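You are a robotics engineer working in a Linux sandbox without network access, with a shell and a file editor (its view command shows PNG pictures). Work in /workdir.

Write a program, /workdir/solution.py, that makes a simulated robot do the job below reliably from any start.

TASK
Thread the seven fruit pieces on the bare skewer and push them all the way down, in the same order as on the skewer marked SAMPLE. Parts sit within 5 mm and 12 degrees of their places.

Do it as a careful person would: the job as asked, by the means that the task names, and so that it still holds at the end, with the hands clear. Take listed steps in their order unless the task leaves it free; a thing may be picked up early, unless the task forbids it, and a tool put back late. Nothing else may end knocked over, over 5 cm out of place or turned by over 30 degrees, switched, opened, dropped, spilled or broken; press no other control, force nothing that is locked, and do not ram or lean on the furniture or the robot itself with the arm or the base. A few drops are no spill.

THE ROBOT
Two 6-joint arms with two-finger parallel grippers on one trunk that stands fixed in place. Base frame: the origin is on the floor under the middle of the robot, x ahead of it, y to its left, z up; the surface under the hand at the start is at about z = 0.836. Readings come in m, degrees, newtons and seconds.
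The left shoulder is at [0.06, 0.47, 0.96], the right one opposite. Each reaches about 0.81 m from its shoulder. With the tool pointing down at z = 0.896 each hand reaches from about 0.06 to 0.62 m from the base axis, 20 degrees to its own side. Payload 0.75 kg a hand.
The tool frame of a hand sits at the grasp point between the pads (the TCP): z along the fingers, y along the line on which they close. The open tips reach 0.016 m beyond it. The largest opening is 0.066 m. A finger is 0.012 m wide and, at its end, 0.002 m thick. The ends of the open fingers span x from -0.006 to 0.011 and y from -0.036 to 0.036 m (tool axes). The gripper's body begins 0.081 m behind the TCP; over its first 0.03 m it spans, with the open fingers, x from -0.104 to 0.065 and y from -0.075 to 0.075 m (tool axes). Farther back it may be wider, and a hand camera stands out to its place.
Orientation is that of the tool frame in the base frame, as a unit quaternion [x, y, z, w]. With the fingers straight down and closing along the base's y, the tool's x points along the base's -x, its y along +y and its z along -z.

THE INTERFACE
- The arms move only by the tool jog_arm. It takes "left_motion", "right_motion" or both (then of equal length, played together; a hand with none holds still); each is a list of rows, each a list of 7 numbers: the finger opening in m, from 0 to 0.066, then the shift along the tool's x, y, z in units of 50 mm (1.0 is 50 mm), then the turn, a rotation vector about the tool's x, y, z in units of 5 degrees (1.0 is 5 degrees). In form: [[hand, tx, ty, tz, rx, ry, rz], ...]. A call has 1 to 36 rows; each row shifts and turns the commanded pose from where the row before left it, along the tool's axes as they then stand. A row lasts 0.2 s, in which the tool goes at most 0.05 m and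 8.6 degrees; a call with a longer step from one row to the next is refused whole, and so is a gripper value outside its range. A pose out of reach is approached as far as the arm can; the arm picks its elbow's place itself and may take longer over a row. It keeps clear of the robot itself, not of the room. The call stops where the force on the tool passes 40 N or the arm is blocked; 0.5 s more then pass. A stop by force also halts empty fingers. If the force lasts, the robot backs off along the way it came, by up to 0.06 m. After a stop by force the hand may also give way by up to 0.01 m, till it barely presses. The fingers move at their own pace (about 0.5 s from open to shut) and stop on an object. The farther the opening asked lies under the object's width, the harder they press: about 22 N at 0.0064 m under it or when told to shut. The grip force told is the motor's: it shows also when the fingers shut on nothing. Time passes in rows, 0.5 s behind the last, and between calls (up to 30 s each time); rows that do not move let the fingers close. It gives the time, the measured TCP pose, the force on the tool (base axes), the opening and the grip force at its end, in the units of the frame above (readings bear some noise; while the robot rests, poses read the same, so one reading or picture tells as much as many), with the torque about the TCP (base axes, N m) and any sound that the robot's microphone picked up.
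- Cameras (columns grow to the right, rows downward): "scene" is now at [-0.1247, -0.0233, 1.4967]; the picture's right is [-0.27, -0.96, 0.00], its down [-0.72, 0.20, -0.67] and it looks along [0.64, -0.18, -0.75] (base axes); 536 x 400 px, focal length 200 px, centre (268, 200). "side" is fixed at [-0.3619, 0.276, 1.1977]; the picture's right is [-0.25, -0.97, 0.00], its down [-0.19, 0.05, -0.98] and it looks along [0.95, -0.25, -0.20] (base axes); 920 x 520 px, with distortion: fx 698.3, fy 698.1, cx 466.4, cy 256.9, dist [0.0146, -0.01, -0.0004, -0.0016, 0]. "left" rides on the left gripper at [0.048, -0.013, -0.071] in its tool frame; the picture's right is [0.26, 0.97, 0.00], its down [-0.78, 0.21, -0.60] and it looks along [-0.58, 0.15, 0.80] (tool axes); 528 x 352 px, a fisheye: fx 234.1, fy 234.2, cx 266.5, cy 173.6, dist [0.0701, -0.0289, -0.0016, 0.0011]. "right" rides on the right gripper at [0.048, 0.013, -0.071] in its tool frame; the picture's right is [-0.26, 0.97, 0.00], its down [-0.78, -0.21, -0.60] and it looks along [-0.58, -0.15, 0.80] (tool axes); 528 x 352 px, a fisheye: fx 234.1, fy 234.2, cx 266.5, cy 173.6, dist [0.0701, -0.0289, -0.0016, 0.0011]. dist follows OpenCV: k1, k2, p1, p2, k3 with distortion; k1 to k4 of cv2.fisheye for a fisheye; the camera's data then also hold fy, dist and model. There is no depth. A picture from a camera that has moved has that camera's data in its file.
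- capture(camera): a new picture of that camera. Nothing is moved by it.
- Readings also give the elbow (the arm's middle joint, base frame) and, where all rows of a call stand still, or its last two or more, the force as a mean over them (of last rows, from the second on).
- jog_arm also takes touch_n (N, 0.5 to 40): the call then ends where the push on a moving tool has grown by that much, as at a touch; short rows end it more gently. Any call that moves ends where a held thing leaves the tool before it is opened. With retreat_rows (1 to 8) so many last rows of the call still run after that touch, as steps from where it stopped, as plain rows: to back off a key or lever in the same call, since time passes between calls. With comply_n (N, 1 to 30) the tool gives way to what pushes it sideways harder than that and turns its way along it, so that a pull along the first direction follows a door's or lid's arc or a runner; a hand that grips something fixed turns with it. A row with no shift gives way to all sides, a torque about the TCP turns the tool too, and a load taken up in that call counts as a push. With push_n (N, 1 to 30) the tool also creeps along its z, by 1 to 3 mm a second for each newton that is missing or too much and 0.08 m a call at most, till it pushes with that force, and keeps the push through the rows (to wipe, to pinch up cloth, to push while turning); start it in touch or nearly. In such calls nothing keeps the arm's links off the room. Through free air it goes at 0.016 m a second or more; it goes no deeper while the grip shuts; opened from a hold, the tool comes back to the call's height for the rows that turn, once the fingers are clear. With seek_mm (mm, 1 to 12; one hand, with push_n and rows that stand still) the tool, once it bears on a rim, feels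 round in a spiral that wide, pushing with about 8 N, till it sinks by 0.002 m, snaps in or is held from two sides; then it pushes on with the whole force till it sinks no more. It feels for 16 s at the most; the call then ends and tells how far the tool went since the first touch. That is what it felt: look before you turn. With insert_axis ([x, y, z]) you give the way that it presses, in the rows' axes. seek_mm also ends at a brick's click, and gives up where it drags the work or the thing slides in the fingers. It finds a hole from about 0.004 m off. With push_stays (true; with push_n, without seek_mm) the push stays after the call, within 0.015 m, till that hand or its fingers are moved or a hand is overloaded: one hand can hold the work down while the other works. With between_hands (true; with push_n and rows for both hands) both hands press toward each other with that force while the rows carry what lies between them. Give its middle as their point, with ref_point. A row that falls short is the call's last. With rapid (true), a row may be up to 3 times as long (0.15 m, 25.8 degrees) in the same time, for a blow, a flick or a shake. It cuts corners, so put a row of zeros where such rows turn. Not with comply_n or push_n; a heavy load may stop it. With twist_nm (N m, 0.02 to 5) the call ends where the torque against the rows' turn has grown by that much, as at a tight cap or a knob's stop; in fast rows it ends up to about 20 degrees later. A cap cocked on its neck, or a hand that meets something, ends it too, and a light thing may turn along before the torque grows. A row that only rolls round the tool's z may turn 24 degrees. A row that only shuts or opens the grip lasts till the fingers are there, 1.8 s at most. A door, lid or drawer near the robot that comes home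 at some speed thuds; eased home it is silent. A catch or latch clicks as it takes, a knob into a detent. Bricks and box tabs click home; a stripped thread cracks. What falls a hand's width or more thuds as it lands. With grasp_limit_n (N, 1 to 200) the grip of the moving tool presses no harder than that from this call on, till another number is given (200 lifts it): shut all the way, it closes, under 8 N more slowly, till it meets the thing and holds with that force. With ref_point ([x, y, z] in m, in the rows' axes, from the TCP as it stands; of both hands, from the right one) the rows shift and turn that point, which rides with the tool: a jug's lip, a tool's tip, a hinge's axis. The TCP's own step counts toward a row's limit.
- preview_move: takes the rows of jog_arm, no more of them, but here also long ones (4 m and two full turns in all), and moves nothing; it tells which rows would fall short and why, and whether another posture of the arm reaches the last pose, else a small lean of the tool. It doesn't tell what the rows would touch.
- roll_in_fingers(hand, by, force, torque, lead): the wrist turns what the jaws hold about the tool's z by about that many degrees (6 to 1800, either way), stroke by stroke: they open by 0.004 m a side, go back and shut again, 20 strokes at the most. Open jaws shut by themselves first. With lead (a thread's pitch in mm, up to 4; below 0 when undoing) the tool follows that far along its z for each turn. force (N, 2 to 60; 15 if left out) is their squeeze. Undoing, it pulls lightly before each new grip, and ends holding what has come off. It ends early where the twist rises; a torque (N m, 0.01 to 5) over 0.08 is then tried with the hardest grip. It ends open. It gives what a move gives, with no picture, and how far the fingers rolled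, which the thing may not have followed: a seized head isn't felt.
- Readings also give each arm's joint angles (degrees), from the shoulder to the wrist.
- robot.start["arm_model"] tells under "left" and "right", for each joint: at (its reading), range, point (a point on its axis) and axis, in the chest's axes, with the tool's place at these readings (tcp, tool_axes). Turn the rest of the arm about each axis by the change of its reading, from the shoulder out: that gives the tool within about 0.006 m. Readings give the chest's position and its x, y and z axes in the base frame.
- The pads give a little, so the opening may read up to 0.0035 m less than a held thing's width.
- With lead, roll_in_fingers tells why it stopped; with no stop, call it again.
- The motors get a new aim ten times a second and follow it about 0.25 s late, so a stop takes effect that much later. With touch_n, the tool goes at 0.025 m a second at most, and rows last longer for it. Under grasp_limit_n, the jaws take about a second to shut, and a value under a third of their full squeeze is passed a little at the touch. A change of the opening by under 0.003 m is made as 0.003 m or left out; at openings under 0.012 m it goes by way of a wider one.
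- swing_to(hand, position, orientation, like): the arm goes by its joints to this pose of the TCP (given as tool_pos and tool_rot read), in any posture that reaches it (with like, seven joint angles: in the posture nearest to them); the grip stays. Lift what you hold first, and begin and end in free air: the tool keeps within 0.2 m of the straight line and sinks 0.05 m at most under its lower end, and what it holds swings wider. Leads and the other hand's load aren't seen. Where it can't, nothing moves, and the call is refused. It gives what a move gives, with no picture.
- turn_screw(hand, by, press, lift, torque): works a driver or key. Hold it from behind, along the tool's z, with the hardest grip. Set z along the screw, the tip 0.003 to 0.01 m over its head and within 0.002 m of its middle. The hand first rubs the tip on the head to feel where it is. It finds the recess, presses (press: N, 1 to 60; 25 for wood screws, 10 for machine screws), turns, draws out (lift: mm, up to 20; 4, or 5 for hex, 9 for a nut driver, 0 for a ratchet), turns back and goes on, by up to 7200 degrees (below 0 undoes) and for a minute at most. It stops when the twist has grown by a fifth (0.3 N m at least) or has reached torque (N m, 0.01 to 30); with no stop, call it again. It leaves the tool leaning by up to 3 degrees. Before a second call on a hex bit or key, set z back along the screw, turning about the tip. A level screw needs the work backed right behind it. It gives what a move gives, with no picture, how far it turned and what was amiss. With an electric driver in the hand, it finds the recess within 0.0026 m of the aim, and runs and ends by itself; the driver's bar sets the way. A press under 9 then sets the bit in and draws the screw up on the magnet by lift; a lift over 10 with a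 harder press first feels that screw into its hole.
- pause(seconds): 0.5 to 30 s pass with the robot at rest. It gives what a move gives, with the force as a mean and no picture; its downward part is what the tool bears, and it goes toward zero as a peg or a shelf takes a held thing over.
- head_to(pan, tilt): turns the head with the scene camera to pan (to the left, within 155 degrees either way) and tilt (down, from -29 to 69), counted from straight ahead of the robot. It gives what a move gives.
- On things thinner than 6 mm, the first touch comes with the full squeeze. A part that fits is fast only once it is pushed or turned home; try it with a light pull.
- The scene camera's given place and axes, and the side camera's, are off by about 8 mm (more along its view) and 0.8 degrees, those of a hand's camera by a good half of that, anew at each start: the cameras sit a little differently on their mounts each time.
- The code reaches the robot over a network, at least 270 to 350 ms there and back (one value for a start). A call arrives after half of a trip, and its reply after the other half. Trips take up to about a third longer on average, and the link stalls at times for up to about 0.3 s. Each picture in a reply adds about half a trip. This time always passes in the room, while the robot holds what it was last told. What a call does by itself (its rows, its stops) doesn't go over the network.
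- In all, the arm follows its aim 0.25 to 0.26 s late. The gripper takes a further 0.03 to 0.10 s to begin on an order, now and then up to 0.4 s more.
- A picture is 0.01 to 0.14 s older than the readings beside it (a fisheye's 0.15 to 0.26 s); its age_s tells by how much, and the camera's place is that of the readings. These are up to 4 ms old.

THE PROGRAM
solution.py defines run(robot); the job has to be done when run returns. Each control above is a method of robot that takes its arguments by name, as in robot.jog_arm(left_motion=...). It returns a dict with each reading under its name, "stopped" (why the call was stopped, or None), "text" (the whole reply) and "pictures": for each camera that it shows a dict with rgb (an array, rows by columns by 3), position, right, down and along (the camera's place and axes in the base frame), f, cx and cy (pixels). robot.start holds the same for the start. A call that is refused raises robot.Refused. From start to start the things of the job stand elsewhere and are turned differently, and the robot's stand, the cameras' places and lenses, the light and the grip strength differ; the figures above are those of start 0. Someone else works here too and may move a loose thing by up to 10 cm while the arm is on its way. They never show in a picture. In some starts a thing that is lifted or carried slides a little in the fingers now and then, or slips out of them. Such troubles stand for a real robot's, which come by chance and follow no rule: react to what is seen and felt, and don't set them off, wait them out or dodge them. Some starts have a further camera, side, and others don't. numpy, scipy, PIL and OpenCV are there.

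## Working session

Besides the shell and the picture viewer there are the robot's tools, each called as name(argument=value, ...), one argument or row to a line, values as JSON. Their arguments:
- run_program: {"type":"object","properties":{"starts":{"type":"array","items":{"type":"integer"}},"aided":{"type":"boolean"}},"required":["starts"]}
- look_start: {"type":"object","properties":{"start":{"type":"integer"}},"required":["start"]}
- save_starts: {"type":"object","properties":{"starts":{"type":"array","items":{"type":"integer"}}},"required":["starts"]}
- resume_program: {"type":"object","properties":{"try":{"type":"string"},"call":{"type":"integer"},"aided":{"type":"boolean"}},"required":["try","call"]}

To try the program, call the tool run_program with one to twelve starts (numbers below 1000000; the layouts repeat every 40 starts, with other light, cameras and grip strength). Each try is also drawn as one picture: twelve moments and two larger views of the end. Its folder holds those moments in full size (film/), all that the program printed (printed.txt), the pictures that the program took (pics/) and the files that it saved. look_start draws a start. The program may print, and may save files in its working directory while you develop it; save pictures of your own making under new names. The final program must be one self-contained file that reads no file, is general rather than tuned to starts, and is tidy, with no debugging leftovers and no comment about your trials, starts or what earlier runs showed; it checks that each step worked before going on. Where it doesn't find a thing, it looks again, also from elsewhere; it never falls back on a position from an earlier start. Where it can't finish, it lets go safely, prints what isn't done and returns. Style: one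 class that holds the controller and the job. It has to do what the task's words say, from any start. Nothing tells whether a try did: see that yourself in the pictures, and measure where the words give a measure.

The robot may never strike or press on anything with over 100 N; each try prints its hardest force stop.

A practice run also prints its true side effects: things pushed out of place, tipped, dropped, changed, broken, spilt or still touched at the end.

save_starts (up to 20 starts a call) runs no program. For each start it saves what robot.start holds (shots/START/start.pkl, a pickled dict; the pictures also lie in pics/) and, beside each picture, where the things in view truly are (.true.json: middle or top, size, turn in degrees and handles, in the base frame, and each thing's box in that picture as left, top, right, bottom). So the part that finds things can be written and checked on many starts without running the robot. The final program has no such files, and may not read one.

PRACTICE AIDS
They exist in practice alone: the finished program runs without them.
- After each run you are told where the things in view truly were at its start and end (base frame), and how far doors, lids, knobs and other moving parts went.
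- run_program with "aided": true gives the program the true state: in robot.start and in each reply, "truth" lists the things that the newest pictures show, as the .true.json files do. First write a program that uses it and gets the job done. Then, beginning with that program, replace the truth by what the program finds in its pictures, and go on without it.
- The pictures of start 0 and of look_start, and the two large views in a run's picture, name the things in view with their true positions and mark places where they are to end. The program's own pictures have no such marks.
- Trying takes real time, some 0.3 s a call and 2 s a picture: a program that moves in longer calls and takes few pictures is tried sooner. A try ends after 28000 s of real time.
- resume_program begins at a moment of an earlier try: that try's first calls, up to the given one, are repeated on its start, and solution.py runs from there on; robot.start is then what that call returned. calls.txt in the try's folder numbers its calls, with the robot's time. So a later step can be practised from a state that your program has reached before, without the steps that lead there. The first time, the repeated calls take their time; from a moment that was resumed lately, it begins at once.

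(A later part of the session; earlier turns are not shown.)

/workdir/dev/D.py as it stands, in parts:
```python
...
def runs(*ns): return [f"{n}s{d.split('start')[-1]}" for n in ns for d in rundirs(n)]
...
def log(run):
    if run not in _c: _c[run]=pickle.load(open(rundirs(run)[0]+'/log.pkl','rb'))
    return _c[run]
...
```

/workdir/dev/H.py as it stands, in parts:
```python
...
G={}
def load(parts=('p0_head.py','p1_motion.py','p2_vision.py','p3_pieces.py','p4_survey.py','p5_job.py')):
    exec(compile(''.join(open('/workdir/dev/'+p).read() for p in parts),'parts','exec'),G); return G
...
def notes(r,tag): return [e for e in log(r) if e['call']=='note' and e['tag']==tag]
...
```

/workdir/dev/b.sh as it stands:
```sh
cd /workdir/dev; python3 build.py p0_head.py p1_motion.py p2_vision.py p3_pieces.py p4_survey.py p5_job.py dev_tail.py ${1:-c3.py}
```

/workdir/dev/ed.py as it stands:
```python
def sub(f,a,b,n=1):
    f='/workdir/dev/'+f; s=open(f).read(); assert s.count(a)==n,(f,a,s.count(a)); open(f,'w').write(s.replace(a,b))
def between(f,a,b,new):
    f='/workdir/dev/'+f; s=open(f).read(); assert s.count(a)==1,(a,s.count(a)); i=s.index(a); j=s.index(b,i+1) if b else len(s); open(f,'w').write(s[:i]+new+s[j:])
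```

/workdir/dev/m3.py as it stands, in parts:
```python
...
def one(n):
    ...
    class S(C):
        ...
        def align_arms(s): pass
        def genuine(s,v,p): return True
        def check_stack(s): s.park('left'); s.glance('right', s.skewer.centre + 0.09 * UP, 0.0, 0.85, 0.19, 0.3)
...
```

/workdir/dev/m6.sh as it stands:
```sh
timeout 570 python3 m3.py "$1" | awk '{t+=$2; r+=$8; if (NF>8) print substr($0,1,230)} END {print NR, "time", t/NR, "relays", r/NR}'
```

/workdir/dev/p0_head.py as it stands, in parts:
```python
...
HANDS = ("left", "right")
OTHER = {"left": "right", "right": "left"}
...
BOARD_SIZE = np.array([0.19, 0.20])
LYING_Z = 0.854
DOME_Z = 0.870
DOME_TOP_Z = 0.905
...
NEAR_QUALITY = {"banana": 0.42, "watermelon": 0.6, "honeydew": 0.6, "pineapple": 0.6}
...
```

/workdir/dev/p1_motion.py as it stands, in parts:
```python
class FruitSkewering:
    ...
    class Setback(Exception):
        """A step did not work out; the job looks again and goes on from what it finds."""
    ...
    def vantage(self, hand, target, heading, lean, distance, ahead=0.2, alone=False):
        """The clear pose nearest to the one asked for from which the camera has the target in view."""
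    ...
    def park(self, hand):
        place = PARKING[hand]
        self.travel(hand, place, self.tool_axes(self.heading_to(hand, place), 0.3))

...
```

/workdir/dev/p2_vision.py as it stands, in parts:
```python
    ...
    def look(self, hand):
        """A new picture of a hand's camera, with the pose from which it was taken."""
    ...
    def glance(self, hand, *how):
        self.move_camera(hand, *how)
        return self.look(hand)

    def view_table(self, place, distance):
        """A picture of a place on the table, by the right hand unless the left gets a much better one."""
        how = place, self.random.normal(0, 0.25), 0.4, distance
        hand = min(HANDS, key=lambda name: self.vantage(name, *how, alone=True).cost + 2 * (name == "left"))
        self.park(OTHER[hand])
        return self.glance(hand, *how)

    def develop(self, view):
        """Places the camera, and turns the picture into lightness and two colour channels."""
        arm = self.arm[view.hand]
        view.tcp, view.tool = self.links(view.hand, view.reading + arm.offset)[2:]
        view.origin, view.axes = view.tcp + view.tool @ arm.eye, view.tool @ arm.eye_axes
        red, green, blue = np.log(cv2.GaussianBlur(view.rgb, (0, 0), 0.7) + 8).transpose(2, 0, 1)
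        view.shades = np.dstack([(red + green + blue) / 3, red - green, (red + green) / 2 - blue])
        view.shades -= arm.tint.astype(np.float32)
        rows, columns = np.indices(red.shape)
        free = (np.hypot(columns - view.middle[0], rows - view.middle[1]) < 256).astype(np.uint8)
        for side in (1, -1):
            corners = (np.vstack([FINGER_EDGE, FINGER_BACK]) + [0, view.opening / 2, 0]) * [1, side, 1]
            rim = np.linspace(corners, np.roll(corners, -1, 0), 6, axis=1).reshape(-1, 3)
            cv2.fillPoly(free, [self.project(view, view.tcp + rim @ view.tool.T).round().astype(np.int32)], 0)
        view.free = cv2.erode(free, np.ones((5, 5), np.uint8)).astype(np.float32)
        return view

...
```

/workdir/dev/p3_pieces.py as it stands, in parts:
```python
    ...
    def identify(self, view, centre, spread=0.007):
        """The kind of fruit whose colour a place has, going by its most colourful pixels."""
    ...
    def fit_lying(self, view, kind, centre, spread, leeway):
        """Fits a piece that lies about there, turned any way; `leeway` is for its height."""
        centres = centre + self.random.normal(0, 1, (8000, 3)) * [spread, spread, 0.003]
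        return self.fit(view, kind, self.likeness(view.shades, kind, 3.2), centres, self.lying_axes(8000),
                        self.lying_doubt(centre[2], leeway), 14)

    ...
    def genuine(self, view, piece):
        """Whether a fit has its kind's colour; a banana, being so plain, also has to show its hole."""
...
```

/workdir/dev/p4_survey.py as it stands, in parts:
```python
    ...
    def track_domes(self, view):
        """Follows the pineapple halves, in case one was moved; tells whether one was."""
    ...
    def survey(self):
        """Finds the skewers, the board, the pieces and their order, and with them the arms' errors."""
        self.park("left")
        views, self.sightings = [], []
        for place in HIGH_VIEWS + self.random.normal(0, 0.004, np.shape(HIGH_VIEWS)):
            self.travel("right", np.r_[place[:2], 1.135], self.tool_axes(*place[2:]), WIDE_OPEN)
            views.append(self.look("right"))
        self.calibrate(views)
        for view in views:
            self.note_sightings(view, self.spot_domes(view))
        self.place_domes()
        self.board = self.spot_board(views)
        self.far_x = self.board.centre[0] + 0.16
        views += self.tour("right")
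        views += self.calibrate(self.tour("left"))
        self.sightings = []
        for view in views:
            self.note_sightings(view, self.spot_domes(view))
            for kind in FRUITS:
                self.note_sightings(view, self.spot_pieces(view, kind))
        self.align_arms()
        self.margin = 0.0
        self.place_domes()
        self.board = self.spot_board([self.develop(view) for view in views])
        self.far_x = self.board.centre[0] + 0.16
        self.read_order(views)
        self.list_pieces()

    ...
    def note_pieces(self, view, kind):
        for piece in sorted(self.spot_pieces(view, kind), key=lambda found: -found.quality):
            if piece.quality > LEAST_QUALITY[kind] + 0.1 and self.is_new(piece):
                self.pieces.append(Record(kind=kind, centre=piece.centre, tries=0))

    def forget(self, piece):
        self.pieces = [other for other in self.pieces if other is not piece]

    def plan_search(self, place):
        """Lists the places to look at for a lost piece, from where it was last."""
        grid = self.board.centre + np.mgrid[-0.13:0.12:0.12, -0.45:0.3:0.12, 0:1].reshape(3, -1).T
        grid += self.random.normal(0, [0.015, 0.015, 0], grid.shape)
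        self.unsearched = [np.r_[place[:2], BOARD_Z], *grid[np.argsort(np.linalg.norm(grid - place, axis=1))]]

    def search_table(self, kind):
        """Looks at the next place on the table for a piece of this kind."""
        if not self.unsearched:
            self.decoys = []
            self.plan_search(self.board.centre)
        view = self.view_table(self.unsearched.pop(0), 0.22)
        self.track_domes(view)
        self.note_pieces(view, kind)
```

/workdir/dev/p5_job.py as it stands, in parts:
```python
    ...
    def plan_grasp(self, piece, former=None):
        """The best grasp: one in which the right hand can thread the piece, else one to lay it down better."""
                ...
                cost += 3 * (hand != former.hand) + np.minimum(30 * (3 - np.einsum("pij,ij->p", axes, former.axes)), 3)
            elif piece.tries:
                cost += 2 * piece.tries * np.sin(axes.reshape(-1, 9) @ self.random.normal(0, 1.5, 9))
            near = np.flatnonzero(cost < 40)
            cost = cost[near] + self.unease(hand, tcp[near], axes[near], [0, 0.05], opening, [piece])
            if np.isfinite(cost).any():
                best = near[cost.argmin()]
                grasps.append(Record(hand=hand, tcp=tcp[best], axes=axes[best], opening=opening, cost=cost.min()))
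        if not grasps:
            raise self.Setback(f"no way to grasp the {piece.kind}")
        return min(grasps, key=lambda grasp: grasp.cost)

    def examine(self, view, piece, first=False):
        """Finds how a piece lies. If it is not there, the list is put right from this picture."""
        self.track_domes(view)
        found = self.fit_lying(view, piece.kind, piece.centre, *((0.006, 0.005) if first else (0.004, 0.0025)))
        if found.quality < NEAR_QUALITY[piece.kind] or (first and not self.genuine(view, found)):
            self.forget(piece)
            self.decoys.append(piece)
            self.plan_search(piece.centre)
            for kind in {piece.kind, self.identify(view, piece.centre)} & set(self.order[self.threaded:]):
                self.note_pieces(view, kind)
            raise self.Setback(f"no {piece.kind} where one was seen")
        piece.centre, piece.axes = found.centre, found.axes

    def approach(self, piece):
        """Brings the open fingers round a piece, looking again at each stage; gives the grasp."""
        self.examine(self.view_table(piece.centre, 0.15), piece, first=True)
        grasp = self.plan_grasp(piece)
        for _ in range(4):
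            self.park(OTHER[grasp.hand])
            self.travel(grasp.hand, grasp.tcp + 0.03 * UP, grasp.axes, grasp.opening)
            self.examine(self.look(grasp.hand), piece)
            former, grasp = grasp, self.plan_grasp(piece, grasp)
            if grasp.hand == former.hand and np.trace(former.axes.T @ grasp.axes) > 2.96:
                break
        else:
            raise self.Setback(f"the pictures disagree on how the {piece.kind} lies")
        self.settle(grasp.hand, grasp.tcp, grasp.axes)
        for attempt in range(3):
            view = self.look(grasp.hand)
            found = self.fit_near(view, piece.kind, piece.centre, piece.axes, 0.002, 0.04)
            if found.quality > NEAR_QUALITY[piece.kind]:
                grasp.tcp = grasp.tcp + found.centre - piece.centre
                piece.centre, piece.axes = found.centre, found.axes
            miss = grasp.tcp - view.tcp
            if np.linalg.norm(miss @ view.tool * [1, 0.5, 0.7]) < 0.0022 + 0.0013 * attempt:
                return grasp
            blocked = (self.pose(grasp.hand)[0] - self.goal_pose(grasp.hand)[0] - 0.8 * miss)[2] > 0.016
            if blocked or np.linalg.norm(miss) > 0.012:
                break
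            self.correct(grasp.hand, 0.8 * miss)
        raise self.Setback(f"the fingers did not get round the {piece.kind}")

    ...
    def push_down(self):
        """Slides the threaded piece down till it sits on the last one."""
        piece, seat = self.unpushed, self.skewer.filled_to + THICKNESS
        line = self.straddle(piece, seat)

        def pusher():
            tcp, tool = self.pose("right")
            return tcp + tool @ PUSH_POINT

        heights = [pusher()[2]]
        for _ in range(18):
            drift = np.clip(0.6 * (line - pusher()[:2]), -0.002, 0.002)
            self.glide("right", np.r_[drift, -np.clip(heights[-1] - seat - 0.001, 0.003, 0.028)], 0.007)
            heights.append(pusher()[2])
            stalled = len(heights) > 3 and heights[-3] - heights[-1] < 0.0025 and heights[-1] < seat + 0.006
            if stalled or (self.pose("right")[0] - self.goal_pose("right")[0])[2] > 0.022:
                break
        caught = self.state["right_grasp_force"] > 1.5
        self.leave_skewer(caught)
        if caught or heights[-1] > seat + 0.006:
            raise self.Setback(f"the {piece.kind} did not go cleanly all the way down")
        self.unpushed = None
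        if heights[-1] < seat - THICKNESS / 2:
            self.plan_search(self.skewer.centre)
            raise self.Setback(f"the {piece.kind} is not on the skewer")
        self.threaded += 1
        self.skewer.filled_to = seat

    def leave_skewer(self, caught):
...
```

```bash
cd /workdir/dev; python3 - <<'E'
from ed import *
between('p2_vision.py','    def view_table(','    def develop(','''    def view_table(self, place, distance, afresh):
        """A picture of a place on the table: by the right hand if it can, or afresh from any side."""
        angles = self.random.uniform([-1.1, -0.1], [1.1, 0.5]) if afresh else (self.random.normal(0, 0.25), 0.4)
        how = place, *angles, distance
        bias = {"left": 0 if afresh else 2, "right": 0}
        hand = min(HANDS, key=lambda name: self.vantage(name, *how, alone=True).cost + bias[name])
        self.park(OTHER[hand])
        return self.glance(hand, *how)

''')
sub('p4_survey.py','''        view = self.view_table(self.unsearched.pop(0), 0.22)
''','''        view = self.view_table(self.unsearched.pop(0), 0.22, afresh=self.random.random() < 0.6)
''')
between('p5_job.py','    def examine(','        grasp = self.plan_grasp(piece)\n','''    def strike_off(self, view, piece):
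        """Puts the list of pieces right from a picture that does not show this one in its place."""
        self.forget(piece)
        self.decoys.append(piece)
        self.plan_search(piece.centre)
        for kind in {piece.kind, self.identify(view, piece.centre)} & set(self.order[self.threaded:]):
            self.note_pieces(view, kind)
        raise self.Setback(f"no {piece.kind} where one was seen")

    def examine(self, view, piece, spread, leeway):
        """Finds how a piece lies."""
        self.track_domes(view)
        found = self.fit_lying(view, piece.kind, piece.centre, spread, leeway)
        if found.quality < NEAR_QUALITY[piece.kind]:
            self.strike_off(view, piece)
        piece.centre, piece.axes, piece.quality = found.centre, found.axes, found.quality

    def confirm(self, piece):
        """Has a close look at a piece; a likely one that leaves doubt gets more looks from other sides."""
        for afresh in (False, True, True):
            view = self.view_table(piece.centre, 0.15, afresh)
            self.examine(view, piece, 0.006, 0.005)
            if self.genuine(view, piece):
                return
            if piece.quality < 0.62 or self.identify(view, piece.centre) != piece.kind:
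                break
        self.strike_off(view, piece)

    def approach(self, piece):
        """Brings the open fingers round a piece, looking again at each stage; gives the grasp."""
        self.confirm(piece)
''')
sub('p5_job.py','self.examine(self.look(grasp.hand), piece)','self.examine(self.look(grasp.hand), piece, 0.004, 0.0025)')
sub('p5_job.py','''        if not grasps:
            raise''','''        if not grasps:
            self.far_x += np.clip(piece.centre[0] + 0.015 - self.far_x, 0, 0.01)
            raise''')
sub('p5_job.py','''        self.threaded += 1
''','''        self.threaded += 1
        self.far_x = self.board.centre[0] + FREE_DEPTH
''')
sub('p4_survey.py','self.board.centre[0] + 0.16','self.board.centre[0] + FREE_DEPTH',2)
sub('p0_head.py','LYING_Z = 0.854\n','FREE_DEPTH = 0.16  # from the board\'s middle to the kitchen things behind it\nLYING_Z = 0.854\n')
E
python3 L.py 22s38 0 50 | cut -c1-200; python3 - <<'E'
import sys; sys.path.insert(0,'/workdir/dev')
from H import *
print([(e['n'],e['stack'][:5]) for e in log('22s38') if 40<=e['n']<=46 and 'stack' in e])
E
python3 L.py 22s2 318 375 | cut -c1-400;  python3 L.py 22s9 195 240 | cut -c1-400; python3 L.py 22s29 38 90 | cut -c1-500
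```

```text
--4 n0 
--43 n0  !!no clear way for the right arm.
--43 n0  |45r q1.23 t3 Gr32/2 |47r q1.29 t3 Gr32/2. |49r q1.28 t1[0.9 0.0 -2.2] w31
[(40, ['look', 'look', 'glance', 'tour', 'survey']), (41, ['follow', 'travel', 'park', 'view_stack', 'read_order']), (42, ['follow', 'travel', 'move_camera', 'glance', 'view_stack']), (43, ['look', 'look', 'glance', 'view_stack', 'read_order']), (44, ['follow', 'travel', 'move_camera', 'glance', 'view_table']), (45, ['look', 'look', 'glance', 'view_table', 'approach']), (46, ['follow', 'travel', 'approach', 'pick_up', 'step'])]
 w40
--320 n5  |323l q1.35 t8 Gl32/-58 |325l q1.27 t18 Gl32/-54. |327l q1.12 t15[2.0 -2.1 0.2] w26 |330l q0.76 t19[-0.7 1.1 2.4]
--330 n5  STOP@333. !!stopped in row 1 (left hand): the held thing left the tool; t w0 w50
--340 n5 
--342 n5  |344r q1.13 t89 Gl4/20 |347l q1.03 t75 Gl4/20. |349l q0.95 t72[0.4 -0.2 1.3] w26 |352l q0.72 t71[1.0 1.1 2.7]
--352 n5 . w47
--357 n5  |360r q1.39 t5 Gr36/36 |362r q1.44 t3 Gr36/38. |364r q1.37 t1[0.6 -0.0 -3.4]. |366r q1.42 t1[-0.3 0.7 -1.2] w25 |369r q1.06 t1[-1.0 -0.3 1.5]
--369 n5 ..
 w40
--197 n3  |200r q1.27 t22 Gr36/24 |202r q1.14 t17 Gr36/22. |204r q1.15 t18[2.4 -0.9 4.1] w34 |207r q1.06 t18[-0.6 -0.8 5.7]
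--207 n3  STOP@208 !!stopped in row 25 (right hand): the held thing left the tool; w0 w50
--214 n3  |216l q1.23 t2 Gl24/-10 |218l q1.16 t3 Gl24/-10. |220l q1.18 t4[1.6 0.4 4.9] w30 |223l q1.07 t3[-0.0 0.4 6.7]
--223 n3 . w50
--228 n3  |231r q1.25 t4 Gr40/68 |233r q1.34 t1 Gr40/66.. |236r q0.93 t2[-1.5 -0.6 -2.1] w31 |239r q0.99 t2[-1.8 -1.0 -0.7]
--239 n3 

--45 n0  |48l q1.06 t9 Gl48/-10 |50l q1.18 t2 Gl48/-12. |52l q1.02 t1[-0.7 1.9 -0.1] w23 |55l q0.47 t21[-8.4 0.8 11.6] !!the pineapple is not seen in the fingers. w22
--56 n0 .. w43
--62 n0  |65r q1.25 t3 Gr36/58 |67r q1.31 t2 Gr36/58.. |70r q1.13 t1[-0.3 -4.0 1.4]. |72r q1.21 t1[-1.3 -3.6 -1.3] w30 |75r q1.05 t4[-0.6 0.5 -0.1]
--75 n0 .. |85r q1.06 t1[-1.0 0.4 0.7] |86l q0.75 t2 z1090 s0.40 s0.33 A[1.0 0.4]. |88r q1.07 t1[-1.1 0.3 0.9] |89l q0.71 t0 z1092 s0.38 s0.33 A[0.1 1.3].
```

```bash
cd /workdir/dev; grep -n "def confirm\|def strike_off\|def slide_on\|afresh\|FREE_DEPTH" p*.py | cut -c1-140; sed -i 's/def genuine(s,v,p): return True/def genuine(s,v,p): return True/' m3.py; sh m6.sh "range(0,40,3)"
```

```text
p0_head.py:26:FREE_DEPTH = 0.16  # from the board's middle to the kitchen things behind it
p2_vision.py:24:    def view_table(self, place, distance, afresh):
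p2_vision.py:25:        """A picture of a place on the table: by the right hand if it can, or afresh from any side."""
p2_vision.py:26:        angles = self.random.uniform([-1.1, -0.1], [1.1, 0.5]) if afresh else (self.random.normal(0, 0.25), 0.4)
p2_vision.py:28:        bias = {"left": 0 if afresh else 2, "right": 0}
p4_survey.py:127:        self.far_x = self.board.centre[0] + FREE_DEPTH
p4_survey.py:139:        self.far_x = self.board.centre[0] + FREE_DEPTH
p4_survey.py:204:        view = self.view_table(self.unsearched.pop(0), 0.22, afresh=self.random.random() < 0.6)
p5_job.py:68:    def strike_off(self, view, piece):
p5_job.py:85:    def confirm(self, piece):
p5_job.py:87:        for afresh in (False, True, True):
p5_job.py:88:            view = self.view_table(piece.centre, 0.15, afresh)
p5_job.py:282:    def slide_on(self, depth, planes, tolerance):
p5_job.py:353:        self.far_x = self.board.centre[0] + FREE_DEPTH
14 time 15.5714 relays 2.28571
```

```bash
cd /workdir/dev; sh b.sh; python3 -c "import ast;ast.parse(open('/workdir/solution.py').read())"; cat > V.py <<'E'
"""verdict from the run reply is not on disk; summarise logs"""
from H import *
for r in runs(int(sys.argv[1])):
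    S=notes(r,'step'); print(r,len(S),S[-1]['job']['threaded'],[ (e['n'],e['why'][:28]) for e in notes(r,'setback')])
E
ls /workdir/runs/022_start13
```

```text
calls.txt
film
film.png
log.pkl
pics
printed.txt
solution.py
```

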